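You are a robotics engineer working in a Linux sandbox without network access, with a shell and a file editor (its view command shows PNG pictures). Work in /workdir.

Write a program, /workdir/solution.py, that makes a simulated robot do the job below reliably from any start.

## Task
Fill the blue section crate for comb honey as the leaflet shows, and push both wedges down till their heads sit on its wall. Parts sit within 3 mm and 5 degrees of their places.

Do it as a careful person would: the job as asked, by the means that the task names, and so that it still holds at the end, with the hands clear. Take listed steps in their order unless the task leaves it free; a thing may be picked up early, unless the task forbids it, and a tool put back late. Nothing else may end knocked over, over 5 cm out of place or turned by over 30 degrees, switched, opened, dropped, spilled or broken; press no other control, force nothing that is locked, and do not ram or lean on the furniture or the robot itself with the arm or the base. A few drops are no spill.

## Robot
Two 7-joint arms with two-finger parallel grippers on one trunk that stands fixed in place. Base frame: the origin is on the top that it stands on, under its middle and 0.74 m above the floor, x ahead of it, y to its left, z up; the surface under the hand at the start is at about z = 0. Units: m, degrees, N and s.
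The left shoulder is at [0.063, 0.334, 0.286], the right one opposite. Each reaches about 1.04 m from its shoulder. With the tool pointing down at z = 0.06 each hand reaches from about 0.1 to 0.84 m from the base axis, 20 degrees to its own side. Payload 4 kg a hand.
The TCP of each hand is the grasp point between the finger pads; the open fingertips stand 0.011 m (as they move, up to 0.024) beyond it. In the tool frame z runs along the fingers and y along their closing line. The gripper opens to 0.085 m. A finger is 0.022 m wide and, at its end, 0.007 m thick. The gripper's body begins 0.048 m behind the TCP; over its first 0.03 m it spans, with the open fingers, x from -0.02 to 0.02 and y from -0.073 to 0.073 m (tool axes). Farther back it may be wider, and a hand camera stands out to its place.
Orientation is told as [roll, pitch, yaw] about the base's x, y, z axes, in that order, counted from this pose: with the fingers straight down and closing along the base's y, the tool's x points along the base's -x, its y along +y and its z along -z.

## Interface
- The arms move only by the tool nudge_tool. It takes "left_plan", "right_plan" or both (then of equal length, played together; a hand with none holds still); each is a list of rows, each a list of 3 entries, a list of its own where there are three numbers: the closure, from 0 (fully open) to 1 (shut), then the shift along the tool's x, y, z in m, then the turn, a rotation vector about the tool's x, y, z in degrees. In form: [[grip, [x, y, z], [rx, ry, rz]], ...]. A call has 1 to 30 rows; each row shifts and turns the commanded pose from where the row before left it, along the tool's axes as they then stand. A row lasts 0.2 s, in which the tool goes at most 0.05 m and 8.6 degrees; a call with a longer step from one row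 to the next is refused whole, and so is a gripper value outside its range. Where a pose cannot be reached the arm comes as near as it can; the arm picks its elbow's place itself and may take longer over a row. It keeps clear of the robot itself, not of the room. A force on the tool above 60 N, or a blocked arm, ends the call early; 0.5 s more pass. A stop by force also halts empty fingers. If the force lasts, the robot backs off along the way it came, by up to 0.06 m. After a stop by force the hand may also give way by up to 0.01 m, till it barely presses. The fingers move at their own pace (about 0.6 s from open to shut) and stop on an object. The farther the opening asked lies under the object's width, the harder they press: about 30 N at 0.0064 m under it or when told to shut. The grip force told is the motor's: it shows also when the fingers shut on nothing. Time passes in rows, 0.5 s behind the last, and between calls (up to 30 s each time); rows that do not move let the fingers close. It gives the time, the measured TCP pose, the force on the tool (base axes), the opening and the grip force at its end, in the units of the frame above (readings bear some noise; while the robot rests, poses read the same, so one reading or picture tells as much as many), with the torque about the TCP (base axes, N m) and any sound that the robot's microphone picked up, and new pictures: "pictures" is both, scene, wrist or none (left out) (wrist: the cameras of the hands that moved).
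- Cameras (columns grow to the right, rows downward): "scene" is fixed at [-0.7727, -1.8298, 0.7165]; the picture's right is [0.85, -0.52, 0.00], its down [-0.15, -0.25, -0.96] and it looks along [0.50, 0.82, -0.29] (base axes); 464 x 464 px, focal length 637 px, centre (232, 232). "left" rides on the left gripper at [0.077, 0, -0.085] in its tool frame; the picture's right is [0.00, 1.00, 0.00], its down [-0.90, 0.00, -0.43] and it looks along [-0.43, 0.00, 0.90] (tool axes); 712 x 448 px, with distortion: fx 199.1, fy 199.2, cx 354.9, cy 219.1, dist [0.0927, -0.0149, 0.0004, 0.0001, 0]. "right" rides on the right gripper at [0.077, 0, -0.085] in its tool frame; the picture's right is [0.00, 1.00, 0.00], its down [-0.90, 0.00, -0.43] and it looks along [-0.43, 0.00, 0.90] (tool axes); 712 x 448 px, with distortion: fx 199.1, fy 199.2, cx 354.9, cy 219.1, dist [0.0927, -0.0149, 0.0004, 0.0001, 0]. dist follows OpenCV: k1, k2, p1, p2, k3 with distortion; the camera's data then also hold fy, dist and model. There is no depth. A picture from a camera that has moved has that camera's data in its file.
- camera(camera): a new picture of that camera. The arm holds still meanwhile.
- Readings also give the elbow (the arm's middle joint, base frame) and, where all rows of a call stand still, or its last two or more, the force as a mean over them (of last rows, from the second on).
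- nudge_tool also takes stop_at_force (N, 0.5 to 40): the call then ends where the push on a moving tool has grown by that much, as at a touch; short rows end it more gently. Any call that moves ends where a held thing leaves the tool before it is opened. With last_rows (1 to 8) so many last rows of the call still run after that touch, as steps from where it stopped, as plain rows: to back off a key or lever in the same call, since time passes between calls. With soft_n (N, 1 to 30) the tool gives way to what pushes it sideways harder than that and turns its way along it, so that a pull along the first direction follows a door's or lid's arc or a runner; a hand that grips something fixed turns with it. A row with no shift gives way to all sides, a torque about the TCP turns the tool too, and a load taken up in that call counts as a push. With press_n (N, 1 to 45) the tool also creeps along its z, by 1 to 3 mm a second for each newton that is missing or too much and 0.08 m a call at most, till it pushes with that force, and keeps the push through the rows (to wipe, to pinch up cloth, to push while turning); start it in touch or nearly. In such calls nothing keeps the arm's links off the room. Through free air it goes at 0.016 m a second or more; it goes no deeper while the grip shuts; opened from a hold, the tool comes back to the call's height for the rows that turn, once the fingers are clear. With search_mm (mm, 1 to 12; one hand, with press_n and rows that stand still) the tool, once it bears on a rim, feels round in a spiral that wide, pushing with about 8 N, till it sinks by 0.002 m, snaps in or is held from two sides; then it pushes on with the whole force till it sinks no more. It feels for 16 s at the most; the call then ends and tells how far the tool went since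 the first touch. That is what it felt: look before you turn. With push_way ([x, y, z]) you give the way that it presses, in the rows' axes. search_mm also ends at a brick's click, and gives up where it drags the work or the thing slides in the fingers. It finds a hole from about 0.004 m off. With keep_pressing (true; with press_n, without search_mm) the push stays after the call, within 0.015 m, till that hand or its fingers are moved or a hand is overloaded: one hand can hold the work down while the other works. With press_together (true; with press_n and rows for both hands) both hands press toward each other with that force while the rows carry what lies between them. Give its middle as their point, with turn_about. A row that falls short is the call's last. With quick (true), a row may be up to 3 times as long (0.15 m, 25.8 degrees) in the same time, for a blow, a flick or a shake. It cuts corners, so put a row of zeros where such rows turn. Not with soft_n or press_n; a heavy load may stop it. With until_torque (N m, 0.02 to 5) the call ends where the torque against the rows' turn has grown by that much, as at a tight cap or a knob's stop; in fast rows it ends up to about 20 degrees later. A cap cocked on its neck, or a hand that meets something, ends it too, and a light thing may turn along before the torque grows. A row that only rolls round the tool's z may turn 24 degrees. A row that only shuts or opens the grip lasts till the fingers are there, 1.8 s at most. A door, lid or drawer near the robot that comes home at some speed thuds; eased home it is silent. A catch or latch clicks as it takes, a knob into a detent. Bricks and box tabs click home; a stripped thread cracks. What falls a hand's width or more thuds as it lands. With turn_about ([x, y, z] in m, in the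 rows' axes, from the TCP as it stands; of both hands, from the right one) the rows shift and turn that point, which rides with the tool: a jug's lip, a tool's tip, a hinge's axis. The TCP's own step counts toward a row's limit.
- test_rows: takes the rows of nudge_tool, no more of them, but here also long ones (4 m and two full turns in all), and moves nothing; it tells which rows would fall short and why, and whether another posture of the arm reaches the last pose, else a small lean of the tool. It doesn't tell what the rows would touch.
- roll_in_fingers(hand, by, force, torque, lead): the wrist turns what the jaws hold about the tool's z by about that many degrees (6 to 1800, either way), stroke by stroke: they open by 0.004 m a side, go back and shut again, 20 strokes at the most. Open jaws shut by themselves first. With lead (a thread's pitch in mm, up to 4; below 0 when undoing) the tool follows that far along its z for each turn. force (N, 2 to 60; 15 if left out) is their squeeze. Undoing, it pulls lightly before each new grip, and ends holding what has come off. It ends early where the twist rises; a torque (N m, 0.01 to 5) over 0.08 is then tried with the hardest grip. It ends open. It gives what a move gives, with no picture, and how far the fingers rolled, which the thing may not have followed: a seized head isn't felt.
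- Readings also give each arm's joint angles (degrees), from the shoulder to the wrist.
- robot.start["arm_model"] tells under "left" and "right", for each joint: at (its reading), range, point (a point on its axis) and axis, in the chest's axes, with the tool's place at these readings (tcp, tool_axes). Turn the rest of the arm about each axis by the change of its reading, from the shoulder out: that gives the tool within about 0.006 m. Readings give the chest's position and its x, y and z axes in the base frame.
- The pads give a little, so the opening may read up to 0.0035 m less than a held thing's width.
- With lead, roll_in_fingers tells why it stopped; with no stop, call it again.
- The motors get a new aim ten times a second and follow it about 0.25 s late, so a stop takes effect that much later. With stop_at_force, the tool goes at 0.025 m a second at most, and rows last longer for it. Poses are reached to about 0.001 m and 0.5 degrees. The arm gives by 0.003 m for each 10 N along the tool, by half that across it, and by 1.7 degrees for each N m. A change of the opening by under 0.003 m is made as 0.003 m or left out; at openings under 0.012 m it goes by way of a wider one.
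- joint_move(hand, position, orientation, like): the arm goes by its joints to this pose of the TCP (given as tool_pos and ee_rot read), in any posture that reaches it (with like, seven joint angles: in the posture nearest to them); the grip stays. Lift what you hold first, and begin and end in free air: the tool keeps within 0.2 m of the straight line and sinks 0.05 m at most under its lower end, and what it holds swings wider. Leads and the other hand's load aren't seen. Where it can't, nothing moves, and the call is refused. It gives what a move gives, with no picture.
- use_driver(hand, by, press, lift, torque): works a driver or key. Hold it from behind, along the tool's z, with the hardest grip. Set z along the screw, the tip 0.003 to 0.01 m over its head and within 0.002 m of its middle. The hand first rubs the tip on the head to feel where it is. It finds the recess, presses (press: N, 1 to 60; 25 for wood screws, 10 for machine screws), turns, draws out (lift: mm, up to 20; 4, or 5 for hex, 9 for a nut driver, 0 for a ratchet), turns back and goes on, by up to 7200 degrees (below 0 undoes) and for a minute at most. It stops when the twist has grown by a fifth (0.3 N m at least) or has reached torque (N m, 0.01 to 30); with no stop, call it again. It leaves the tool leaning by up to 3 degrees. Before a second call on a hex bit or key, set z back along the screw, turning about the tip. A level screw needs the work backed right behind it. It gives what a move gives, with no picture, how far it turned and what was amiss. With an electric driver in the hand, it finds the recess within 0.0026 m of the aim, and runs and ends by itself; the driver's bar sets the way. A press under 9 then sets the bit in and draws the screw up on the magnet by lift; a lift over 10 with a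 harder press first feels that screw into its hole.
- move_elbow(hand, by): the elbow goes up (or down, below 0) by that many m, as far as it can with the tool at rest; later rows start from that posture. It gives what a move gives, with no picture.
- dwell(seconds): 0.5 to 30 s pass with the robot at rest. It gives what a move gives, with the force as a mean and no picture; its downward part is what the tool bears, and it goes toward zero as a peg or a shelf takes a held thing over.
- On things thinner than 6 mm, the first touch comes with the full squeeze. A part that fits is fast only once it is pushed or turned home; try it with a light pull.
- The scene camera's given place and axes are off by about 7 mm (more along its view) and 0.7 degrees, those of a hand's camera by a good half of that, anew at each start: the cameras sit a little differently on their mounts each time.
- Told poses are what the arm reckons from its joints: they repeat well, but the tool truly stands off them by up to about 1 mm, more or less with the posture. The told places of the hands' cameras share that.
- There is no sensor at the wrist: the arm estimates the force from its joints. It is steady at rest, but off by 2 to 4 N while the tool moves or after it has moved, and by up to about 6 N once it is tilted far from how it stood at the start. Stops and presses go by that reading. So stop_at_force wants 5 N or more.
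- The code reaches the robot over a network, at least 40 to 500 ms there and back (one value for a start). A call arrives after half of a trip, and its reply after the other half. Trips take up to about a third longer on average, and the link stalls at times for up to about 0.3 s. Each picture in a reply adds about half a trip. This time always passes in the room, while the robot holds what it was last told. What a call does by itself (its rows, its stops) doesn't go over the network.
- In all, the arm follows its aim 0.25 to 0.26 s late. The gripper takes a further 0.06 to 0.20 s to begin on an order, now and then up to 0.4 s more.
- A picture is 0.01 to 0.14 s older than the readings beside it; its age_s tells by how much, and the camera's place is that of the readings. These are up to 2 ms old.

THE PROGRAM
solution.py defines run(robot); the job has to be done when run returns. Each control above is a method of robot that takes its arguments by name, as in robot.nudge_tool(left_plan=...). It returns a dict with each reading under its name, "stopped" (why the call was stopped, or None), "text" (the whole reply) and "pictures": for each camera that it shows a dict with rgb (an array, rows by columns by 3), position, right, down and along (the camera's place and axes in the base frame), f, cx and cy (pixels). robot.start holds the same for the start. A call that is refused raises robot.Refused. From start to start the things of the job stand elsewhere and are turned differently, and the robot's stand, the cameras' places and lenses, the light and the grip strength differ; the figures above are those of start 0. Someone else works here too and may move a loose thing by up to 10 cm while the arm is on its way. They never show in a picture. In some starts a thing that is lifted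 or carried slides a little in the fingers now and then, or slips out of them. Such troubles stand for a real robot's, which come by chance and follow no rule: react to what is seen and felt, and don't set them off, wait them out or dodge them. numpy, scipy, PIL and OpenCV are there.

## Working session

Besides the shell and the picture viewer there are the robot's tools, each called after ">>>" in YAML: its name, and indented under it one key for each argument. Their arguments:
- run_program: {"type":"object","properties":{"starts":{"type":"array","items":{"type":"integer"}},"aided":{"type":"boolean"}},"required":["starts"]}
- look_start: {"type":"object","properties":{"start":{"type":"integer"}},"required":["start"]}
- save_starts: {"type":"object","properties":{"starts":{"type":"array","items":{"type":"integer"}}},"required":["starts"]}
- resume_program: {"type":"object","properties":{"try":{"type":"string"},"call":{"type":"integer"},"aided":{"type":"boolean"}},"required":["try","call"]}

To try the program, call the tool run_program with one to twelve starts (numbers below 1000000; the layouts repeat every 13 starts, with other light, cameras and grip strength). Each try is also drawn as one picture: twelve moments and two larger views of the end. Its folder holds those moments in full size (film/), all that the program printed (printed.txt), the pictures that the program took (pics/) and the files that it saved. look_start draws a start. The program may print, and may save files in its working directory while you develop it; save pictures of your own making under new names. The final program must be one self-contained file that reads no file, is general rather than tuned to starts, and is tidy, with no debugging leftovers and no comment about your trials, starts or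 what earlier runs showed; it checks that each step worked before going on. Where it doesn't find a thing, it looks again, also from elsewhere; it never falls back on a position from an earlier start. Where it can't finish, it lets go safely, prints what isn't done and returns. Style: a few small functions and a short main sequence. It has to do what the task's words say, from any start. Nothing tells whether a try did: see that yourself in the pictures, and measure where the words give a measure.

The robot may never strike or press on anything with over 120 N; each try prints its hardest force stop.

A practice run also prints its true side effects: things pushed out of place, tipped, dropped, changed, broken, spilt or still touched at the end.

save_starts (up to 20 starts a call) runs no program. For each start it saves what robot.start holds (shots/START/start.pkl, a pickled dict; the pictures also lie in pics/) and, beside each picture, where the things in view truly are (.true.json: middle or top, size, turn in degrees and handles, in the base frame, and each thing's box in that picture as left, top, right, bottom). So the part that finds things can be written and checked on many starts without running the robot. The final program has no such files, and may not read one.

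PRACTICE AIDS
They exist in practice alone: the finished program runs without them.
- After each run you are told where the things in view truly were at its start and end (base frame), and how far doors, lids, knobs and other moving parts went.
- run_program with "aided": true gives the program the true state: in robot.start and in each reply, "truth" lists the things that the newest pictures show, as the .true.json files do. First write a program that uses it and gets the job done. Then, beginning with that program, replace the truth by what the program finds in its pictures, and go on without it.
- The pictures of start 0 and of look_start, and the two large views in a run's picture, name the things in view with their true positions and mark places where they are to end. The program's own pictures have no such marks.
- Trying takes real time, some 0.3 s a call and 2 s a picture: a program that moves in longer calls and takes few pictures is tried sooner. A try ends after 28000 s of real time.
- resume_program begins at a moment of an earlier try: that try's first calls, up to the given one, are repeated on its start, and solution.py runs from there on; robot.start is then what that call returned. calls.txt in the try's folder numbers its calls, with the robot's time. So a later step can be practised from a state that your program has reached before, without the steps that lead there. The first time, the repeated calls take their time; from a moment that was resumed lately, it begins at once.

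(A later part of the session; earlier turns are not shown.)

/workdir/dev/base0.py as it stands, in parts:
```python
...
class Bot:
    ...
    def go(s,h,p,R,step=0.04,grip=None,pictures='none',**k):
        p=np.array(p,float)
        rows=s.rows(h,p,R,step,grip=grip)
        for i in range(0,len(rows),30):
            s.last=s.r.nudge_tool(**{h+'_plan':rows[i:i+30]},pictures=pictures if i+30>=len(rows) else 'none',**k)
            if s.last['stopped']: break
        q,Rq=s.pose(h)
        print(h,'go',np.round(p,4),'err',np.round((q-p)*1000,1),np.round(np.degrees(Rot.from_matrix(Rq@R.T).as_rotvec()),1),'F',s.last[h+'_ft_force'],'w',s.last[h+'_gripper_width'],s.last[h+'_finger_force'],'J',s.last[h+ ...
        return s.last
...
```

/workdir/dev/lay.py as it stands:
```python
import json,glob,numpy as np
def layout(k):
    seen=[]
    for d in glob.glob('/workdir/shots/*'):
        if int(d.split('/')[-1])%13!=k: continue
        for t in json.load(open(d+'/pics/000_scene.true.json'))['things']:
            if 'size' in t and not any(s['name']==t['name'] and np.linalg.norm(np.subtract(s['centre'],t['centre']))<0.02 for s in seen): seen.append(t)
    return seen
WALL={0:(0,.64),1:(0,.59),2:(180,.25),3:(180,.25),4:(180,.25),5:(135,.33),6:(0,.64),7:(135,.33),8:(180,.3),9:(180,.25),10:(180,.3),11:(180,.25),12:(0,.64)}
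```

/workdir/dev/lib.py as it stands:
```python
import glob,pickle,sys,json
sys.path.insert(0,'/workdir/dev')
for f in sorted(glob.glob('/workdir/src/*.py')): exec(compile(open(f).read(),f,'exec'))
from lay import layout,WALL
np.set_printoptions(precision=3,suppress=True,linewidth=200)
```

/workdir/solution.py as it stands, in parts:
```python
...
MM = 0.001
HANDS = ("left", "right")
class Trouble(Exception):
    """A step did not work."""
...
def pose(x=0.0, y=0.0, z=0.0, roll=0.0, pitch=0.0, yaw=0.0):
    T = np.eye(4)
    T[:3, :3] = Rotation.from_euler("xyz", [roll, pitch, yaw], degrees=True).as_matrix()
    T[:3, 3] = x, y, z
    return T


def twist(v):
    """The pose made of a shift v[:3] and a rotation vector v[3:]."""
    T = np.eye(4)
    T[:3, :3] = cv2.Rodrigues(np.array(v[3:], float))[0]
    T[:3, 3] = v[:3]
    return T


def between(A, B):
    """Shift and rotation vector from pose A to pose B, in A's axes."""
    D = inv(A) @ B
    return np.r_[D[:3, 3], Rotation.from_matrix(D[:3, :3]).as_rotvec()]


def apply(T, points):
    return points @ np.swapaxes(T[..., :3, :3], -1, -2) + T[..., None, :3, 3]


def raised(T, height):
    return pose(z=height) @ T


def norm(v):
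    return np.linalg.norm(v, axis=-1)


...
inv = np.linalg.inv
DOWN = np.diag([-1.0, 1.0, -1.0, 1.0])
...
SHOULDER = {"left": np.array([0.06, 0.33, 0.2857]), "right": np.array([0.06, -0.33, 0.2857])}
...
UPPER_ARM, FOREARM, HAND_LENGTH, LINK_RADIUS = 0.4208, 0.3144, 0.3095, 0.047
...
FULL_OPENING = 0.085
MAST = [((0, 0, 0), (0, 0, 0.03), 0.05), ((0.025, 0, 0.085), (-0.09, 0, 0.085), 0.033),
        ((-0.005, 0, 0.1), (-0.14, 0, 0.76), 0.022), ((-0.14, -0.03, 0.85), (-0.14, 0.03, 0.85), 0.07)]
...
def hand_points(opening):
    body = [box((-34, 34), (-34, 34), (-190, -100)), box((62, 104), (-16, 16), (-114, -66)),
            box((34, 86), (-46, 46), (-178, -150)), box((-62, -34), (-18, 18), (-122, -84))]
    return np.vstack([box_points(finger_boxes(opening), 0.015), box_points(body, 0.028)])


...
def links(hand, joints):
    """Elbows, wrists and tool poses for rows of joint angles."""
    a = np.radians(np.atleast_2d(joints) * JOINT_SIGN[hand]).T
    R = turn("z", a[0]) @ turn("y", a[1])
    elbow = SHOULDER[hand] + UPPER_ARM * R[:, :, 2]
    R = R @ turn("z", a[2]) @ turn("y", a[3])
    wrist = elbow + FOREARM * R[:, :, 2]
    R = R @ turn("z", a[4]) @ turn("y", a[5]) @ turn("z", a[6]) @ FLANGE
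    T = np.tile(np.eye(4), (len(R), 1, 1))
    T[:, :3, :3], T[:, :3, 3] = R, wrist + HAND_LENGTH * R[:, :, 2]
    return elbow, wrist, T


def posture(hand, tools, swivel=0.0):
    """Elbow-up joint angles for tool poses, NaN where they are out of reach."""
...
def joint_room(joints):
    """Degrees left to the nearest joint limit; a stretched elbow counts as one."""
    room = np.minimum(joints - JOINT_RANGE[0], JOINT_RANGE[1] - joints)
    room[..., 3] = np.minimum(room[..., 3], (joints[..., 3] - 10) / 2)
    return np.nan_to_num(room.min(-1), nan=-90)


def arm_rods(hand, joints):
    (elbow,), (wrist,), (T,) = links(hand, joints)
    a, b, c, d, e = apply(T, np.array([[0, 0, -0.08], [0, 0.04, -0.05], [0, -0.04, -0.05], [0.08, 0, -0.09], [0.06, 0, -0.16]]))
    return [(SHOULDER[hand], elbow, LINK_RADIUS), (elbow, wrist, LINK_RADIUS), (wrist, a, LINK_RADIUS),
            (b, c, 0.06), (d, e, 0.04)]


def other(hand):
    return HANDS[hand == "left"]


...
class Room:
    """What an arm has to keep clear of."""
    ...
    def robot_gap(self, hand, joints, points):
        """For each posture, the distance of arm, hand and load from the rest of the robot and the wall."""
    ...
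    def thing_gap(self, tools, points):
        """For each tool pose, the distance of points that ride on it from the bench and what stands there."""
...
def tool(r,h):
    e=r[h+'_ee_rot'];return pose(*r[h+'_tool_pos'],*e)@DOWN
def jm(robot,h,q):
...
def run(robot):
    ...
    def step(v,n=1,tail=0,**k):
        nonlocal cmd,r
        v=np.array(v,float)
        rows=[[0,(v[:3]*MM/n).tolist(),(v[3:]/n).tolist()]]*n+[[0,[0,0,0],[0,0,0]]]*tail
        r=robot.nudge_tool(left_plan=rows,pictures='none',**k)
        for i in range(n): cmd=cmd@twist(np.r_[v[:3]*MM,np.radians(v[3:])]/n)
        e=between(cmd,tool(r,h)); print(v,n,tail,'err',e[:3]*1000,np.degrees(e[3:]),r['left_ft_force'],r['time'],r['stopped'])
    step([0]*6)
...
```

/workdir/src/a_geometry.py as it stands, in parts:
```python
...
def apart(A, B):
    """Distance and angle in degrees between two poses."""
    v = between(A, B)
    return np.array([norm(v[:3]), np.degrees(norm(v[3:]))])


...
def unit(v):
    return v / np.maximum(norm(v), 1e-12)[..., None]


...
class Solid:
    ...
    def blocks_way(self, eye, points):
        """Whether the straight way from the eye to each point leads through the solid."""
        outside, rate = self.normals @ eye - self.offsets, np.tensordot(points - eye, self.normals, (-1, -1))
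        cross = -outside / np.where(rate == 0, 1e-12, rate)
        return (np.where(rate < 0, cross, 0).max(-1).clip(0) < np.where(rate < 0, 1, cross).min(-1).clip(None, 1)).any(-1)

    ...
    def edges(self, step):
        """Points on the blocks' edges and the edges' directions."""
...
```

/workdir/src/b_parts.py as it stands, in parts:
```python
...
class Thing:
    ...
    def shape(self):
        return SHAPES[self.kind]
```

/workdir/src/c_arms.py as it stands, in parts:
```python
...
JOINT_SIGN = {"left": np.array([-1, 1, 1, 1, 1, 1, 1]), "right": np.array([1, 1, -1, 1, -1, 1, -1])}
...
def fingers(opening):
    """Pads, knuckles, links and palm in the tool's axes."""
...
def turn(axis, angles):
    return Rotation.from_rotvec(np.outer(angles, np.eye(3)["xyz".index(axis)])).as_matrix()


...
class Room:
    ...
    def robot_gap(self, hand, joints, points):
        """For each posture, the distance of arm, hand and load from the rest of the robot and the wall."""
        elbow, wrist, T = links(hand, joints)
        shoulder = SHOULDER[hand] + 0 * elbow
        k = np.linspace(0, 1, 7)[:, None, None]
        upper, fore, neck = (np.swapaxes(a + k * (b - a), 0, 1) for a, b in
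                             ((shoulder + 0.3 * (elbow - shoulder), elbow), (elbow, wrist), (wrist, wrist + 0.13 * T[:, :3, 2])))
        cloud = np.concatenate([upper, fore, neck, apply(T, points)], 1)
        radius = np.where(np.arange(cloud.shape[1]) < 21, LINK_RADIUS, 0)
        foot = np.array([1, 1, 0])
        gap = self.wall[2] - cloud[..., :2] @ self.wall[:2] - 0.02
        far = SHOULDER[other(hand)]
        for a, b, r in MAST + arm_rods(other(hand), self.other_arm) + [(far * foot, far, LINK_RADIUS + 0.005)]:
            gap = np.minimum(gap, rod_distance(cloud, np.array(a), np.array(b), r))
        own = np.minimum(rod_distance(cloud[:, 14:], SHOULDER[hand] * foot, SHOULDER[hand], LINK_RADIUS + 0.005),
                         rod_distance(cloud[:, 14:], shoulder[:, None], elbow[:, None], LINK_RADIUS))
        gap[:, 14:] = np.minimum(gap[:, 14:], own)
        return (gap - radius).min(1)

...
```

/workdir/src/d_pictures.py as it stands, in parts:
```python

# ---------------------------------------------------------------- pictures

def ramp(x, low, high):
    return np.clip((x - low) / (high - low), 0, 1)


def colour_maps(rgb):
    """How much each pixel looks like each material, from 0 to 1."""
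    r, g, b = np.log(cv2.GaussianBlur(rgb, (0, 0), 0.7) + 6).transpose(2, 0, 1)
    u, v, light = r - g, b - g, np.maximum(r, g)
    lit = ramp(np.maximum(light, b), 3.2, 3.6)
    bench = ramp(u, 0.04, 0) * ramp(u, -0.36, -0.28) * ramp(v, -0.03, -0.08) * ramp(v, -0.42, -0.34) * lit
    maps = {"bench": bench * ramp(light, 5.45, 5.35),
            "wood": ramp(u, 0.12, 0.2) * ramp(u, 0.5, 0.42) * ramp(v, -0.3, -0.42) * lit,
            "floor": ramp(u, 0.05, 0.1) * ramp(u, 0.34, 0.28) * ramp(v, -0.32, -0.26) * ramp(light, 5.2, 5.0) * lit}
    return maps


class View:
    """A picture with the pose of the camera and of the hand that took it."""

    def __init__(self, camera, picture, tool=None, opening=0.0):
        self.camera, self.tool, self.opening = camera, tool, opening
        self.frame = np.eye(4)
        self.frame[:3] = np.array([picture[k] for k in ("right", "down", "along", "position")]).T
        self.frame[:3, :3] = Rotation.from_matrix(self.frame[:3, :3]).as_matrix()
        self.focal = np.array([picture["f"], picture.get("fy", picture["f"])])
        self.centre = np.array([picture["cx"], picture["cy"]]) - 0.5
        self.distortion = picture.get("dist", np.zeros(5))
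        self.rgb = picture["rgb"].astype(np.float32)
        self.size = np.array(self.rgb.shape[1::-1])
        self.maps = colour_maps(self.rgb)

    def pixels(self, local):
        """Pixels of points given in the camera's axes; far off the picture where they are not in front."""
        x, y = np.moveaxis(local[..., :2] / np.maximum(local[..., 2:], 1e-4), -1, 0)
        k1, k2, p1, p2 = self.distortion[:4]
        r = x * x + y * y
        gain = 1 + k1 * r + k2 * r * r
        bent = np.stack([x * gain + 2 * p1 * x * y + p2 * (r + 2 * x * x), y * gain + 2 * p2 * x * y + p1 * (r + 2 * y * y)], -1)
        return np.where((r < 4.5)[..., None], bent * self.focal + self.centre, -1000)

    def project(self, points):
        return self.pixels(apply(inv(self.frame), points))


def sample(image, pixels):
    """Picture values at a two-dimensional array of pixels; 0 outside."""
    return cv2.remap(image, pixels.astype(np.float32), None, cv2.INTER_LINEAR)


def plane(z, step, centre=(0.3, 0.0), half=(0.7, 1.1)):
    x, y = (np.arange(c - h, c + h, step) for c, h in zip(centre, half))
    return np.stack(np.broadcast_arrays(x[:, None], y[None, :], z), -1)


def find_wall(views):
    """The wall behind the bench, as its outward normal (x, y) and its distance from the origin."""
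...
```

```bash
cd /workdir && python - <<'E'
s=open('src/d_pictures.py').read()
a=s.index('def colour_maps'); b=s.index('def sample(')
s=s[:a]+'''def colour_maps(rgb):
    """How much each pixel looks like each material, from 0 to 1."""
    r, g, b = np.log(cv2.GaussianBlur(rgb, (0, 0), 0.7) + 6).transpose(2, 0, 1)
    u, v, light = r - g, b - g, np.maximum(r, g)
    lit = ramp(np.maximum(light, b), 3.2, 3.6)
    bench = ramp(u, 0.04, 0) * ramp(u, -0.36, -0.28) * ramp(v, -0.03, -0.08) * ramp(v, -0.42, -0.34) * lit
    maps = {"bench": bench * ramp(light, 5.45, 5.35),
            "wood": ramp(u, 0.12, 0.2) * ramp(u, 0.5, 0.42) * ramp(v, -0.3, -0.42) * lit,
            "floor": ramp(u, 0.05, 0.1) * ramp(u, 0.34, 0.28) * ramp(v, -0.32, -0.26) * ramp(light, 5.2, 5.0) * lit,
            "blue": ramp(u, -0.1, -0.25) * ramp(v, 0.08, 0.22)}
    return maps


class Lens:
    """A camera's projection."""

    def __init__(self, picture):
        self.focal = np.array([picture["f"], picture.get("fy", picture["f"])])
        self.centre = np.array([picture["cx"], picture["cy"]]) - 0.5
        self.distortion = np.array(picture.get("dist", np.zeros(5)), float)
        self.size = picture["rgb"].shape[1::-1]
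        coarse = np.stack(np.meshgrid(*(np.arange(1.5, n, 4) for n in self.size)), -1)
        flat = cv2.undistortPoints(((coarse - self.centre) / self.focal).reshape(-1, 1, 2), np.eye(3), self.distortion)
        self.rays = unit(np.dstack([flat.reshape(coarse.shape), np.ones(coarse.shape[:2])]))

    def pixels(self, local):
        """Pixels of points given in the camera's axes; far off the picture where they are not in front."""
        x, y = np.moveaxis(local[..., :2] / np.maximum(local[..., 2:], 1e-4), -1, 0)
        k1, k2, p1, p2 = self.distortion[:4]
        r = x * x + y * y
        gain = 1 + k1 * r + k2 * r * r
        bent = np.stack([x * gain + 2 * p1 * x * y + p2 * (r + 2 * x * x), y * gain + 2 * p2 * x * y + p1 * (r + 2 * y * y)], -1)
        return np.where((r < 4.5)[..., None], bent * self.focal + self.centre, -1000)


def told_frame(picture):
    frame = np.eye(4)
    frame[:3] = np.array([picture[k] for k in ("right", "down", "along", "position")]).T
    frame[:3, :3] = Rotation.from_matrix(frame[:3, :3]).as_matrix()
    return frame


class Camera:
    """A camera and where it sits: in its hand's tool axes, or in the room."""

    def __init__(self, picture, carrier):
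        self.lens, self.mount = Lens(picture), inv(carrier) @ told_frame(picture)


class View:
    """A picture, where it was taken from, and which of its pixels the robot doesn't cover."""

    def __init__(self, camera, rgb, carrier, rods, hand=None):
        self.camera, self.lens, self.carrier = camera, camera.lens, carrier
        self.rgb = rgb.astype(np.float32)
        self.maps = colour_maps(self.rgb)
        rays, covered = self.lens.rays.reshape(-1, 3), False
        if hand:
            covered = hand.blocks_way(camera.mount[:3, 3], apply(camera.mount, 0.2 * rays))
        for a, b, radius in rods:
            balls = apply(inv(self.frame), np.linspace(a, b, int(2 * norm(np.subtract(a, b)) / radius) + 2))
            along = (rays @ balls.T).clip(0)
            covered = covered | (norm(balls) ** 2 - along ** 2 < radius ** 2).any(1)
        free = cv2.erode((~covered).reshape(self.lens.rays.shape[:2]).astype(np.float32), np.ones((3, 3)))
        self.free = cv2.resize(free, self.lens.size)

    @property
    def frame(self):
        return self.carrier @ self.camera.mount

    def project(self, points):
        return self.lens.pixels(apply(inv(self.frame), points))


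'''+s[b:]
open('src/d_pictures.py','w').write(s)
E
cat > src/f_robot.py <<'E'

# ---------------------------------------------------------------- moving and looking

ROW_LIMIT = np.array([0.046, 8.0])


class Arm:
    """One arm: its readings, the pose it was last told, and what it holds."""

    def __init__(self, robot, hand):
        self.robot, self.hand = robot, hand
        self.read(robot.start)
        self.aim, self.closure, self.load = self.tool, 0.0, None
        self.camera = Camera(robot.start["pictures"][hand], self.tool)

    def read(self, reply):
        position, angles, joints, self.opening, self.squeeze, force = (
            reply[f"{self.hand}_{name}"] for name in
            ("tool_pos", "ee_rot", "joint angles", "gripper_width", "finger_force", "ft_force"))
        self.tool, self.joints, self.force = pose(*position, *angles) @ DOWN, np.array(joints), np.array(force)

    def points(self):
        """Points on the hand and on its load, in the tool's axes."""
        load = [apply(self.load.pose, self.load.shape.edges(0.015)[0])] if self.load else []
        return np.vstack([hand_points(self.opening)] + load)

    def plan(self, poses):
        steps = [between(a, b) for a, b in zip([self.aim, *poses], poses)]
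        return {f"{self.hand}_plan": [[self.closure, v[:3].tolist(), np.degrees(v[3:]).tolist()] for v in steps]}

    def reaches(self, poses):
        some = poses[::-(len(poses) // 30 + 1)][::-1]
        return "fall short" not in self.robot.test_rows(**self.plan(some))["text"]

    def follow(self, poses, **stops):
        """Moves through the poses, a row each. Tells whether a touch ended the move."""
        for i in range(0, len(poses), 30):
            reply = self.robot.nudge_tool(pictures="none", **self.plan(poses[i:i + 30]), **stops)
            self.read(reply)
            self.aim = poses[i:i + 30][-1]
            if reply["stopped"] or (apart(self.aim, self.tool) > (0.012, 4)).any():
                self.aim = self.tool
                if not (stops and reply["stopped"]):
                    raise Trouble(f"the {self.hand} arm stopped short: {reply['stopped']}")
                return True
        return False

    def move(self, goal, step=ROW_LIMIT[0], **stops):
        """Moves in a straight line."""
        count = int((apart(self.aim, goal) / (step, ROW_LIMIT[1])).max()) + 1
        way = between(self.aim, goal)
        return self.follow([self.aim @ twist(way * (i + 1) / count) for i in range(count)], **stops)

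    def settle(self, goal):
        """Moves to the goal and takes out what the arm is left off by."""
        self.move(goal)
        for _ in range(4):
            if (apart(self.tool, goal) < (0.35 * MM, 0.2)).all():
                break
            self.follow([self.aim @ inv(self.tool) @ goal])

    def grip(self, opening):
        self.closure = float(np.clip(1 - opening / FULL_OPENING, 0, 1))
        self.follow([self.aim])

    def swing(self, joints):
        """Goes by the joints."""
        goal = links(self.hand, joints)[2][0]
        angles = Rotation.from_matrix((goal @ DOWN)[:3, :3]).as_euler("xyz", degrees=True)
        try:
            reply = self.robot.joint_move(hand=self.hand, position=goal[:3, 3].tolist(), orientation=angles.tolist(), like=joints.tolist())
        except self.robot.Refused as refusal:
            raise Trouble(f"the {self.hand} arm can't get there: {refusal}")
        self.read(reply)
        self.aim = self.tool
        if reply["stopped"]:
            raise Trouble(f"the {self.hand} arm stopped short: {reply['stopped']}")


def joint_line(corners, step):
    pieces = [np.linspace(a, b, int(np.abs(b - a).max() / step) + 2)[1:] for a, b in zip(corners, corners[1:])]
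    return np.vstack(pieces)


def detours(hand, start, goal):
    """Lists of postures to pass between two postures, the plainest first."""
    yield []
    ends = links(hand, np.array([start, goal]))[2]
    for height in (0.05, 0.1, 0.15, 0.2):
        above = posture(hand, raised(ends, height))
        yield from ([above[0]], [above[1]], list(above))
    random = np.random.default_rng(0)
    for spread in np.linspace(0.3, 1.5, 150):
        middle = start + random.uniform(0.2, 0.8) * (goal - start)
        offset = spread * random.normal(0, (30, 15, 15, 20, 15, 20, 40))
        yield [middle + offset]
        yield [(start + middle) / 2 + offset, (goal + middle) / 2 + offset]


def route(room, hand, start, goal, points):
    """Postures from start to goal between which the arm and its load keep clear."""
    def gaps(joints):
        yield joint_room(joints).min()
        yield room.thing_gap(links(hand, joints)[2], points).min()
        yield room.robot_gap(hand, joints, points).min()

    needed = np.minimum((3, 0.025, 0.025), np.array(list(gaps(np.array([start, goal])))) - (1, 0.002, 0.002))
    for via in detours(hand, start, goal):
        corners = [start, *via, goal]
        if np.isfinite(corners).all() and all(gap >= need for step in (20, 3) for gap, need in zip(gaps(joint_line(corners, step)), needed)):
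            return corners
    raise Trouble(f"no free way for the {hand} arm")


def as_rows(start, poses):
    """The fewest of the closely spaced poses that still make rows of allowed length."""
    kept = [start]
    for here, after in zip(poses, poses[1:]):
        if (apart(kept[-1], after) > ROW_LIMIT).any():
            kept.append(here)
    return kept[1:] + [poses[-1]]


def lookout(hand, azimuth, radius, tilt, height):
    """A tool pose out from the shoulder, with the camera on the far side and looking down."""
    side = 1 if hand == "left" else -1
    return pose(*SHOULDER[hand][:2], yaw=side * azimuth) @ pose(radius, 0, height, pitch=-tilt) @ pose(yaw=180) @ DOWN


class Cell:
    """The robot and what it knows of the bench."""

    def __init__(self, robot):
        self.robot = robot
        self.arms = {hand: Arm(robot, hand) for hand in HANDS}
        self.scene_camera = Camera(robot.start["pictures"]["scene"], np.eye(4))
        self.things = []
        self.views = [self.view(name, picture) for name, picture in robot.start["pictures"].items()]
        self.wall = find_wall(self.views)

    def view(self, name, picture):
        rods = list(MAST)
        for hand, arm in self.arms.items():
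            rods += [(SHOULDER[hand] * (1, 1, 0), SHOULDER[hand], LINK_RADIUS)] + arm_rods(hand, arm.joints)[:2 if hand == name else None]
        if name == "scene":
            return View(self.scene_camera, picture["rgb"], np.eye(4), [r for r in rods if r[0][2] < 0.8])
        arm = self.arms[name]
        return View(arm.camera, picture["rgb"], arm.tool, rods, fingers(round(arm.opening, 3)))

    def look(self, arm):
        arm.read(self.robot.dwell(seconds=0.5))
        return self.view(arm.hand, self.robot.camera(camera=arm.hand)["pictures"][arm.hand])

    def room(self, hand):
        return Room(self.wall, self.things, self.arms[other(hand)].joints)

    def travel(self, arm, goal):
        """Takes the arm through free air to a posture."""
        corners = route(self.room(arm.hand), arm.hand, arm.joints, goal, arm.points())
        poses = as_rows(arm.aim, links(arm.hand, joint_line(corners, 0.5))[2])
        if arm.reaches(poses):
            arm.follow(poses)
            corners = [goal, goal] if np.abs(arm.joints - goal).max() > 25 else []
        for joints in corners[1:]:
            arm.swing(joints)

    def clear_postures(self, hand, tools):
        """Those of the tool poses that an empty hand can take with room to spare, as postures."""
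        room, points, joints = self.room(hand), hand_points(FULL_OPENING), posture(hand, tools)
        joints = joints[joint_room(joints) > 5]
        return joints[(room.robot_gap(hand, joints, points) > 0.04) & (room.thing_gap(links(hand, joints)[2], points) > 0.04)]

    def park(self, arm):
        """Takes an arm out of the other one's way."""
        for joints in self.clear_postures(arm.hand, [lookout(arm.hand, a, 0.3, 0, 0.34) for a in (90, 70, 50, 30, 110, 130, 10)])[:1]:
            if np.abs(joints - arm.joints).max() > 25:
                self.travel(arm, joints)

    def lookouts(self, centre, radius, count, hands=HANDS):
        """Postures, by hand, from which the cameras best see the bench round a centre."""
        cells = plane(0.08, radius / 8, centre, (radius, radius)).reshape(-1, 3)
        depth = self.wall[2] - cells[:, :2] @ self.wall[:2]
        cells = cells[(norm(cells[:, :2] - centre) < radius) & (depth > LEAFLET_FOOT - 0.05) & (depth < BENCH_WIDTH)]
        options = []
        for hand in hands:
            view = next(v for v in self.views if v.camera is self.arms[hand].camera)
            tools = [lookout(hand, a, r, t, 0.28) for a, r, t in product(range(-120, 151, 30), (0.3, 0.45), (0, 20))]
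            for joints in self.clear_postures(hand, tools):
                local = apply(inv(links(hand, joints)[2][0] @ view.camera.mount), cells)
                worth = sample(view.free, view.lens.pixels(local)[None])[0] * np.minimum(1, (0.35 / norm(local)) ** 2)
                options.append([hand, joints, worth])
        chosen, seen = {hand: [] for hand in hands}, 0
        for _ in range(min(count, len(options))):
            best = int(np.argmax([np.sqrt(seen + worth + 0.05).sum() for _, _, worth in options]))
            hand, joints, worth = options.pop(best)
            chosen[hand].append(joints)
            seen = seen + worth
            for option in options:
                if option[0] == hand and abs(option[1][0] - joints[0]) < 5:
                    option[2] = option[2] / 2
        return chosen

    def survey(self, centre, radius, count, hands=HANDS):
        """New views of the bench round a centre."""
        views = []
        for hand in hands:
            self.park(self.arms[other(hand)]) if not views else None
        return views
E
cat > dev/hooks.py <<'E'

# ================================================================ dev hooks
import pickle as _pk, time as _tm
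np.set_printoptions(precision=3, suppress=True, linewidth=200)
_N=[0]; _T0=_tm.time(); _LAST={'t':0}
def log(*a): print(f"[{_LAST['t']:.0f}s/{_tm.time()-_T0:.0f}]",*a)
_view=Cell.view
def _view2(self,name,picture):
    v=_view(self,name,picture); v.n=_N[0]; _N[0]+=1
    import sys
    f=sys._getframe(2)
    arms={h:dict(tool=a.tool,joints=a.joints,opening=a.opening,mount=a.camera.mount,load=a.load and (a.load.kind,a.load.pose)) for h,a in self.arms.items()}
    _pk.dump(dict(name=name,picture=picture,arms=arms,things=[(t.kind,t.pose) for t in self.things],wall=getattr(self,'wall',None),where=f.f_code.co_name),open(f'v{v.n:03d}.pkl','wb'))
    log('view',v.n,name,f.f_code.co_name)
    return v
Cell.view=_view2
_read=Arm.read
def _read2(self,reply):
    _read(self,reply); _LAST['t']=reply['time']
    if reply['stopped']: log('STOP',self.hand,reply['stopped'],'tool',self.tool[:3,3],'F',self.force,'w',self.opening)
    for l in reply['text'].split('\n'):
        if any(k in l for k in('sound','thud','click','short','slip','left the')): log('TEXT',l[:200])
Arm.read=_read2
_travel=Cell.travel
def _travel2(self,arm,goal):
    _travel(self,arm,goal); log('travel',arm.hand,goal.round(),'off',(arm.joints-goal).round())
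Cell.travel=_travel2
_swing=Arm.swing
def _swing2(self,j):
    log('swing',self.hand,self.joints.round(),'->',j.round()); _swing(self,j)
Arm.swing=_swing2
_reaches=Arm.reaches
def _reaches2(self,poses):
    r=_reaches(self,poses)
    if not r: log('unreachable:',self.robot.test_rows(**self.plan(poses[::-(len(poses) // 30 + 1)][::-1]))['text'][:300])
    return r
Arm.reaches=_reaches2
E
cat > dev/build.py <<'E'
import glob,sys
s=''.join(open(f).read().rstrip('\n')+'\n\n' for f in sorted(glob.glob('/workdir/src/*.py'))).rstrip('\n')+'\n'
for f in sys.argv[1:]: s+=open('/workdir/dev/'+f+'.py').read()
open('/workdir/solution.py','w').write(s); compile(s,'s','exec'); print(len(s.split('\n')),'lines')
E
python - <<'E'
s=open('/workdir/src/f_robot.py').read()
a=s.index('    def survey(')
s=s[:a]+'''    def survey(self, centre, radius, count, hands=HANDS):
        """New views of the bench round a centre."""
        views = []
        for hand, postures in self.lookouts(centre, radius, count, hands).items():
            arm = self.arms[hand]
            for joints in sorted(postures, key=lambda joints: abs(joints[0] - arm.joints[0])):
                self.travel(arm, joints)
                views.append(self.look(arm))
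            if len(hands) > 1:
                self.park(arm)
        return views
'''
open('/workdir/src/f_robot.py','w').write(s)
E
cat > dev/collect.py <<'E'
def run(robot):
    cell=Cell(robot)
    log('wall',cell.wall)
    for h in sorted(HANDS,key=lambda h:-abs(cell.arms[h].tool[1,3])):
        cell.park(cell.arms[h]); cell.views.append(cell.look(cell.arms[h]))
    cell.wall=find_wall(cell.views); log('wall',cell.wall)
    g=plane(0.05,0.01)
    m=sum(ndimage.gaussian_filter(sample(v.maps['blue'],v.project(g)),5) for v in cell.views)
    m=m*(cell.wall[2]-g[...,:2]@cell.wall[:2]>0.25)
    c=g.reshape(-1,3)[m.argmax(),:2]; log('crate',c)
    cell.views+=cell.survey(c,0.48,7)
    cell.wall=find_wall(cell.views); log('wall',cell.wall)
E
cat > dev/fake.py <<'E'
# kinematic stand-in for the robot, for offline checks of the planner
class Fake:
    class Refused(Exception): pass
    def __init__(s,start):
        s.start=start; s.st=dict(start); s.t=0
        s.T={h:pose(*start[h+'_tool_pos'],*start[h+'_ee_rot'])@DOWN for h in HANDS}
    def rep(s,h=None,q=None):
        if h:
            T=s.T[h]; s.st[h+'_tool_pos']=T[:3,3].tolist(); s.st[h+'_ee_rot']=Rotation.from_matrix((T@DOWN)[:3,:3]).as_euler('xyz',degrees=True).tolist()
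            s.st[h+'_joint angles']=list(posture(h,T)[0] if q is None else q)
        s.st['time']=s.t; s.st['text']=''; return dict(s.st)
    def nudge_tool(s,**k):
        h='left' if 'left_plan' in k else 'right'; rows=k[h+'_plan']; assert 1<=len(rows)<=30
        for g,d,r in rows:
            assert norm(d)<=0.05 and norm(r)<=8.6,(d,r)
            s.T[h]=s.T[h]@twist(np.r_[d,np.radians(r)]); s.st[h+'_gripper_width']=0.085*(1-g); s.t+=0.2
        s.t+=0.7
        return s.rep(h)
    def test_rows(s,**k): return {'text':''}
    def joint_move(s,hand,position,orientation,like):
        s.T[hand]=pose(*position,*orientation)@DOWN; s.t+=4; return s.rep(hand,like)
    def dwell(s,seconds): s.t+=seconds; return s.rep()
    def camera(s,camera): return {'pictures':{camera:s.start['pictures'][camera]}}
E
cat > /tmp/t.py <<'E'
exec(open('/workdir/dev/lib.py').read())
exec(open('/workdir/dev/fake.py').read())
import time
for s in (0,1,2,3,4,5,6,20,8,9,10,11,12):
    st=pickle.load(open(f'/workdir/shots/{s}/start.pkl','rb'))
    t=time.time();r=Fake(st); cell=Cell(r)
    print(s,[apart(links(h,a.joints)[2][0],a.tool) for h,a in cell.arms.items()],cell.wall,time.time()-t)
    for h in sorted(HANDS,key=lambda h:-abs(cell.arms[h].tool[1,3])): cell.park(cell.arms[h])
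    c=[t for t in layout(s%13) if t['name']=='section crate'][0]['centre'][:2]
    print('  ',c,[a.joints[0].round() for a in cell.arms.values()],{h:[(int(q[0]),int(q[1]),int(q[5])) for q in v] for h,v in cell.lookouts(np.array(c),0.48,7).items()})
    cell.survey(np.array(c),0.48,7); print('  ',r.t,time.time()-t)
    if s==1: cv2.imwrite('/tmp/m.png',np.vstack([np.pad((v.rgb[...,::-1]*(0.5+0.5*v.free[...,None])+(1-v.free[...,None])*[0,0,100]),((0,0),(0,712-v.rgb.shape[1]),(0,0))) for v in cell.views]))
E
python /tmp/t.py
```

```text
0 [array([0.003, 0.039]), array([0.003, 0.067])] [ 0.999 -0.035  0.67 ] 0.27301692962646484
   [0.216, -0.371] [np.float64(-90.0), np.float64(-90.0)] {'left': [(89, 8, 45), (59, 8, 45)], 'right': [(-30, 1, 68), (30, 1, 68), (-89, 1, 68), (0, 1, 68), (-59, 1, 68)]}
   39.500000000000014 1.0571787357330322
1 [array([0.014, 0.117]), array([0.001, 0.041])] [1.    0.    0.595] 0.19696426391601562
   [0.162, 0.058] [np.float64(-90.0), np.float64(-90.0)] {'left': [(89, 8, 45), (30, 1, 68), (59, 1, 68), (0, 1, 68)], 'right': [(59, 1, 68), (89, 8, 45), (30, 1, 68)]}
   42.90000000000006 0.9378921985626221
2 [array([0.006, 0.153]), array([0.001, 0.077])] [-1.     0.     0.245] 0.18350839614868164
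   [0.215, 0.462] [np.float64(-90.0), np.float64(-90.0)] {'left': [(-30, 1, 68), (0, 1, 68), (-89, -12, 46), (-59, -12, 46), (30, 1, 68)], 'right': [(89, 8, 45), (59, 8, 45)]}
   40.10000000000004 0.9080512523651123
3 [array([0.001, 0.115]), array([0.005, 0.069])] [-1.    0.    0.24] 0.21688270568847656
   [0.201, -0.294] [np.float64(-90.0), np.float64(-90.0)] {'left': [(59, 8, 45), (89, 8, 45)], 'right': [(0, 1, 68), (30, 1, 68), (-30, 1, 68), (59, 1, 68), (-59, 1, 68)]}
   40.70000000000003 0.9067215919494629
4 [array([0.002, 0.088]), array([0.006, 0.058])] [-1.    -0.017  0.25 ] 0.21698522567749023
   [0.207, -0.338] [np.float64(-90.0), np.float64(-90.0)] {'left': [(89, 8, 45)], 'right': [(0, 1, 68), (59, 1, 68), (-30, 1, 68), (-59, 1, 68), (30, 1, 68), (-89, 1, 68)]}
   40.90000000000003 0.8941128253936768
5 [array([0.009, 0.083]), array([0.017, 0.062])] [-0.707  0.707  0.29 ] 0.18406081199645996
   [0.587, 0.178] [np.float64(10.0), np.float64(-90.0)] {'left': [(29, 20, 73), (0, 8, 45), (59, 20, 73), (-29, 20, 73), (0, 20, 73)], 'right': [(59, 8, 45), (30, 8, 45)]}[ WARN:0@2.244] global loadsave.cpp:1063 imwrite_ Unsupported depth image for selected encoder is fallbacked to CV_8U.
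Traceback (most recent call last):
  File "/tmp/t.py", line 11, in <module>
    cell.survey(np.array(c),0.48,7); print('  ',r.t,time.time()-t)
    ~~~~~~~~~~~^^^^^^^^^^^^^^^^^^^^
  File "/workdir/src/f_robot.py", line 209, in survey
    self.travel(arm, joints)
    ~~~~~~~~~~~^^^^^^^^^^^^^
  File "/workdir/src/f_robot.py", line 159, in travel
    corners = route(self.room(arm.hand), arm.hand, arm.joints, goal, arm.points())
  File "/workdir/src/f_robot.py", line 112, in route
    raise Trouble(f"no free way for the {hand} arm")
Trouble: no free way for the right arm
```

View /tmp/m.png

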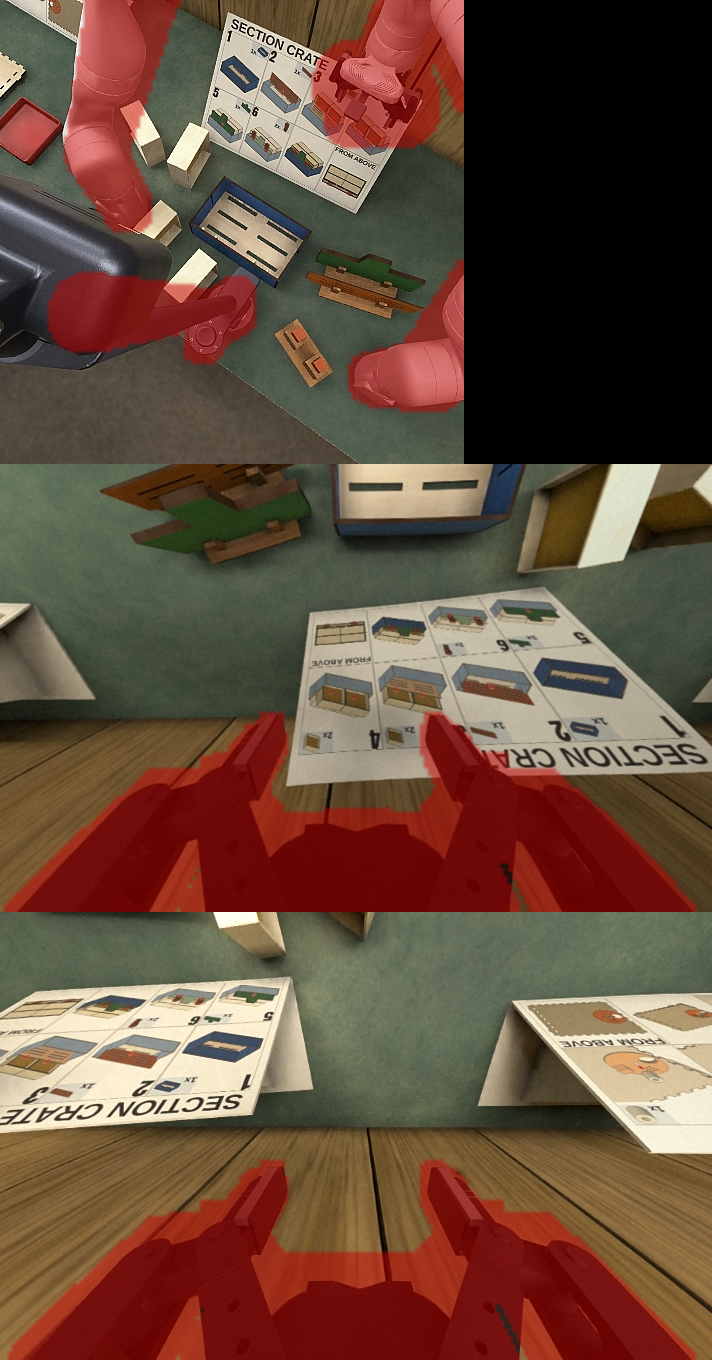

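```bash
cd /workdir && cat > /tmp/t2.py <<'E'
exec(open('/workdir/dev/lib.py').read())
for s in (0,1,14,5,18,2,20):
    st=pickle.load(open(f'/workdir/shots/{s}/start.pkl','rb'))
    if s==0: print(st['arm_model']['left'])
    out=[]
    for h in HANDS:
        T=links(h,np.array(st[h+'_joint angles']))[2][0]
        out.append((np.array(st[h+'_tool_pos'])-T[:3,3])*1000)
    print(s,st['chest position'],st['chest axes'][0],out,[st['arm_model'][h]['joints'][1]['point'] if 'joints' in st['arm_model'][h] else None for h in HANDS])
E
python /tmp/t2.py
```

```text
{'at': [33.91, 30.17, -11.78, 55.39, 5.9, 94.9, 136.37], 'range': [[-175.0, 175.0], [-126.0, 126.0], [-175.0, 175.0], [2.0, 145.0], [-175.0, 175.0], [-117.0, 117.0], [-175.0, 175.0]], 'point': [[0.06, 0.33, -0.1283], [0.063, 0.3345, 0.0], [0.1543, 0.2808, 0.1819], [0.2376, 0.2172, 0.3644], [0.3835, 0.0694, 0.383], [0.4598, -0.0036, 0.3922], [0.4597, -0.0038, 0.2247]], 'axis': [[0.0, 0.0, -1.0], [0.5579, 0.8299, 0.0], [0.4171, -0.2804, 0.8645], [0.6927, 0.7139, -0.1026], [0.7212, -0.6874, 0.086], [0.69, 0.7238, -0.0002], [0.0002, -0.0005, -1.0]], 'slides': [False, False, False, False, False, False, False], 'tcp': [0.4598, -0.0038, 0.0827], 'tool_axes': [[-1.0, -0.0001, -0.0002], [-0.0001, 1.0, -0.0005], [0.0002, -0.0005, -1.0]]}
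0 [0.0, 0.0001, 0.2859] [1.0, -0.0004, 0.0] [array([-2.551,  0.299,  1.842]), array([ 0.924, -2.66 , -1.28 ])] [None, None]
1 [0.0, -0.0, 0.2857] [1.0, -0.0004, 0.0] [array([13.399, -1.037, -4.743]), array([-1.086,  0.184,  0.115])] [None, None]
14 [-0.0, 0.0001, 0.2857] [1.0, -0.0004, 0.0] [array([-13.872,  -4.247,   6.079]), array([-2.809, -0.262,  0.832])] [None, None]
5 [-0.0006, 0.0001, 0.2856] [1.0, 0.0007, 0.0] [array([ 8.457,  1.055, -1.351]), array([-14.259,  -0.953,   9.819])] [None, None]
18 [-0.0005, 0.0, 0.2858] [1.0, 0.0007, 0.0] [array([ 7.741,  2.136, -4.33 ]), array([-13.921,  -1.252,   9.386])] [None, None]
2 [-0.0, -0.0, 0.2859] [1.0, 0.0, 0.0] [array([ 6.263,  0.077, -1.28 ]), array([-0.75 ,  0.903, -0.037])] [None, None]
20 [-0.0005, 0.0002, 0.286] [1.0, 0.0015, 0.0] [array([ 5.889,  2.111, -3.136]), array([-10.496,   2.68 ,   4.976])] [None, None]
```

```bash
cd /workdir && cat > /tmp/t2.py <<'E'
exec(open('/workdir/dev/lib.py').read())
A=[];b=[]
for d in glob.glob('/workdir/shots/*'):
    st=pickle.load(open(d+'/start.pkl','rb'))
    for h in HANDS:
        q=np.array(st[h+'_joint angles']); e,w,T=links(h,q); a=np.radians(q*JOINT_SIGN[h]); R=np.eye(3); cols=[]
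        for ax,x in zip('zyzyzyz',a):
            R=R@turn(ax,[x])[0]; cols.append(R)
        A.append(np.hstack([c[:,1:2] for c in (cols[0],cols[2],cols[4])]+[c[:,0:1] for c in (cols[0],cols[1],cols[3],cols[5])]+[cols[i][:,2:3] for i in (1,3,5)])); b.append(np.array(st[h+'_tool_pos'])-T[0,:3,3])
        if norm(b[-1])>0.008: print(d[-2:],h,q,b[-1]*1000,(np.array(st[h+'_elbow'])-e[0])*1000)
A=np.vstack(A);b=np.hstack(b); x=np.linalg.lstsq(A,b,rcond=None)[0]; print(x*1000,np.abs(A@x-b).max())
E
python /tmp/t2.py
```

```text
33 left [125.8 -35.9  64.6  92.8  32.9 102.2 121.7] [ -1.34  -10.534   6.693] [ 3.664 -8.026  3.534]
33 right [  40.6   30.8   64.9   93.9  -28.9   73.9 -150.7] [11.806  2.854 -5.451] [ 9.602 -3.121 -3.15 ]
/5 left [  10.3   11.5   43.4   96.8   -8.2   75.  -145.4] [ 8.457  1.055 -1.351] [ 4.458  6.2   -0.852]
/5 right [-44.3  47.5 -84.6  90.7  47.4  85.5 137.4] [-14.259  -0.953   9.819] [-10.941  -4.219   4.912]
35 right [  26.2   15.3   59.4   87.6  -13.2   84.5 -146.5] [11.726  0.539 -2.892] [ 8.27  -4.924 -1.586]
27 left [   1.5   25.9   44.3   76.7  -17.9   84.4 -138.4] [ 8.717  2.417 -3.647] [ 4.257  6.711 -2.334]
46 left [-121.5  -44.7  -72.8  112.1  -42.4   85.6 -120.9] [ -3.252 -11.304  -8.619] [-6.554 -8.628 -3.904]
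46 right [-43.8  43.  -78.   90.9  42.5  81.2 141.9] [-12.796   1.477   8.933] [-10.134  -3.365   4.546]
/6 left [   9.3   15.3   33.9   96.5   -9.    71.  -153.4] [ 7.799 -0.327 -1.94 ] [ 4.222  5.844 -0.486]
14 left [-55.1  28.6 -78.  101.4  29.1  74.2 150.1] [-13.872  -4.247   6.079] [-11.149   1.694   2.845]
36 left [  -4.6   31.9   39.1   75.5  -19.8   79.3 -137. ] [ 6.486  2.055 -4.452] [ 3.349  7.266 -2.047]
31 left [   9.4   24.2   45.1   77.1  -17.    85.5 -145.5] [ 7.902  1.721 -3.565] [ 4.721  6.373 -1.62 ]
31 right [  40.8   30.8   65.1   93.8  -29.    74.1 -150.6] [11.257  2.31  -6.322] [ 9.792 -3.891 -3.35 ]
44 left [  17.3   15.6   43.3   94.3  -11.    74.5 -152.2] [ 7.873  0.294 -2.335] [ 5.958  5.551 -1.099]
44 right [-44.3  47.5 -84.6  90.8  47.4  85.5 137.3] [-13.874  -0.406   9.889] [-11.041  -4.219   5.112]
22 right [  47.7   22.1   89.3   99.9  -22.4   80.6 -134.5] [16.694  0.835 -4.677] [12.452 -3.095 -2.583]
20 right [-36.3  31.  -55.5  91.1  26.6  71.9 156.2] [-10.496   2.68    4.976] [-7.667 -3.694  2.704]
18 left [   8.3   29.6   46.5   83.7  -21.7   76.1 -140.3] [ 7.741  2.136 -4.33 ] [ 4.326  7.005 -2.583]
18 right [-44.3  47.5 -84.7  90.8  47.4  85.4 137.4] [-13.921  -1.252   9.386] [-10.841  -4.219   5.112]
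32 left [  34.    21.4   71.9   86.8  -20.3   86.2 -142.1] [14.244 -0.356 -4.448] [10.709  4.859 -2.488]
37 left [   7.4    9.5   37.9   92.9   -5.9   79.7 -148.7] [ 8.108  1.021 -1.047] [ 3.926  6.145 -0.729]
/1 left [  34.1   23.1   70.1   81.9  -21.5   89.7 -145.4] [13.399 -1.037 -4.743] [ 9.291  4.559 -1.861]
[-1.071  0.765  0.507  4.75   0.636 -0.38   0.801 -8.226  1.139 -6.831] 0.02198152152242242
```

```bash
cd /workdir && sed -i 's/gap = self.wall\[2\] - cloud\[..., :2\] @ self.wall\[:2\] - 0.02/gap = self.wall[2] - cloud[..., :2] @ self.wall[:2]/' src/c_arms.py && python - <<'E'
s=open('/workdir/src/f_robot.py').read()
s=s.replace("(room.robot_gap(hand, joints, points) > 0.04)","(room.robot_gap(hand, joints, points) > 0.03)")
s=s.replace("for a in (90, 70, 50, 30, 110, 130, 10)","for a in (90, 75, 60, 45, 30, 105, 120, 15, 0)")
open('/workdir/src/f_robot.py','w').write(s)
E
python /tmp/t.py 2>&1 | cut -c1-260 | tail -26
```

```text
   [0.207, -0.338] [np.float64(-90.0), np.float64(-90.0)] {'left': [(89, 8, 45)], 'right': [(0, 1, 68), (59, 1, 68), (-30, 1, 68), (-59, 1, 68), (30, 1, 68), (-89, 1, 68)]}
   40.90000000000003 0.9570877552032471
5 [array([0.009, 0.083]), array([0.017, 0.062])] [-0.707  0.707  0.29 ] 0.20670270919799805
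   [0.587, 0.178] [np.float64(-30.0), np.float64(-90.0)] {'left': [(29, 20, 73), (0, 8, 45), (-29, 8, 45), (59, 20, 73), (0, 20, 73)], 'right': [(59, 8, 45), (30, 8, 45)]}
   40.70000000000003 0.910670280456543
6 [array([0.008, 0.085]), array([0.002, 0.101])] [1.    0.    0.655] 0.2006068229675293
   [0.267, 0.078] [np.float64(-90.0), np.float64(-90.0)] {'left': [(30, 1, 68), (59, 1, 68), (0, 1, 68), (89, 20, 73)], 'right': [(59, 1, 68), (30, 1, 68), (89, 8, 45)]}
   42.90000000000006 0.9546425342559814
20 [array([0.007, 0.094]), array([0.012, 0.103])] [-0.707  0.707  0.275] 0.202744722366333
   [0.451, 0.285] [np.float64(-30.0), np.float64(-90.0)] {'left': [(29, 20, 73), (0, 8, 45), (-29, 8, 45), (59, 1, 68)], 'right': [(59, 8, 45), (30, 8, 45), (89, 8, 45)]}
   41.50000000000005 0.9275057315826416
8 [array([0.005, 0.059]), array([0.002, 0.065])] [-1.   0.   0.3] 0.2282867431640625
   [0.167, 0.547] [np.float64(-90.0), np.float64(-90.0)] {'left': [(-89, 1, 68), (-30, 1, 68), (-59, 8, 45), (-119, 1, 68), (0, 1, 68)], 'right': [(89, 8, 45), (59, 8, 45)]}
   40.30000000000004 0.9991216659545898
9 [array([0.003, 0.085]), array([0.006, 0.086])] [-1.     0.     0.245] 0.21291089057922363
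   [0.248, -0.282] [np.float64(-90.0), np.float64(-90.0)] {'left': [(59, -12, 46), (89, 8, 45)], 'right': [(0, 1, 68), (30, 1, 68), (-30, 1, 68), (59, 1, 68), (-59, 1, 68)]}
   40.50000000000003 0.9727942943572998
10 [array([0.004, 0.128]), array([0.002, 0.101])] [-1.    0.    0.29] 0.21555423736572266
   [0.197, 0.516] [np.float64(-90.0), np.float64(-90.0)] {'left': [(-30, 1, 68), (-89, 20, 73), (-59, 1, 68), (0, 1, 68), (-119, 1, 68), (30, 1, 68)], 'right': [(89, 8, 45)]}
   41.70000000000006 0.947944164276123
11 [array([0.005, 0.06 ]), array([0.002, 0.079])] [-1.     0.     0.225] 0.21875786781311035
   [0.223, 0.246] [np.float64(-90.0), np.float64(-90.0)] {'left': [(0, 1, 68), (30, 1, 68), (-30, 1, 68), (59, -12, 46), (-59, 1, 68)], 'right': [(59, -12, 46), (89, 8, 45)]}
   40.700000000000045 0.9932687282562256
12 [array([0.002, 0.134]), array([0.004, 0.069])] [1.   0.   0.64] 0.21922993659973145
   [0.275, -0.481] [np.float64(-90.0), np.float64(-90.0)] {'left': [(89, 8, 45), (59, 8, 45)], 'right': [(-30, 1, 68), (-89, -12, 46), (0, 1, 68), (-59, 1, 68), (30, 1, 68)]}
   40.10000000000002 0.9402029514312744
```

```bash
cd /workdir && python dev/build.py hooks collect
```

```text
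675 lines
```

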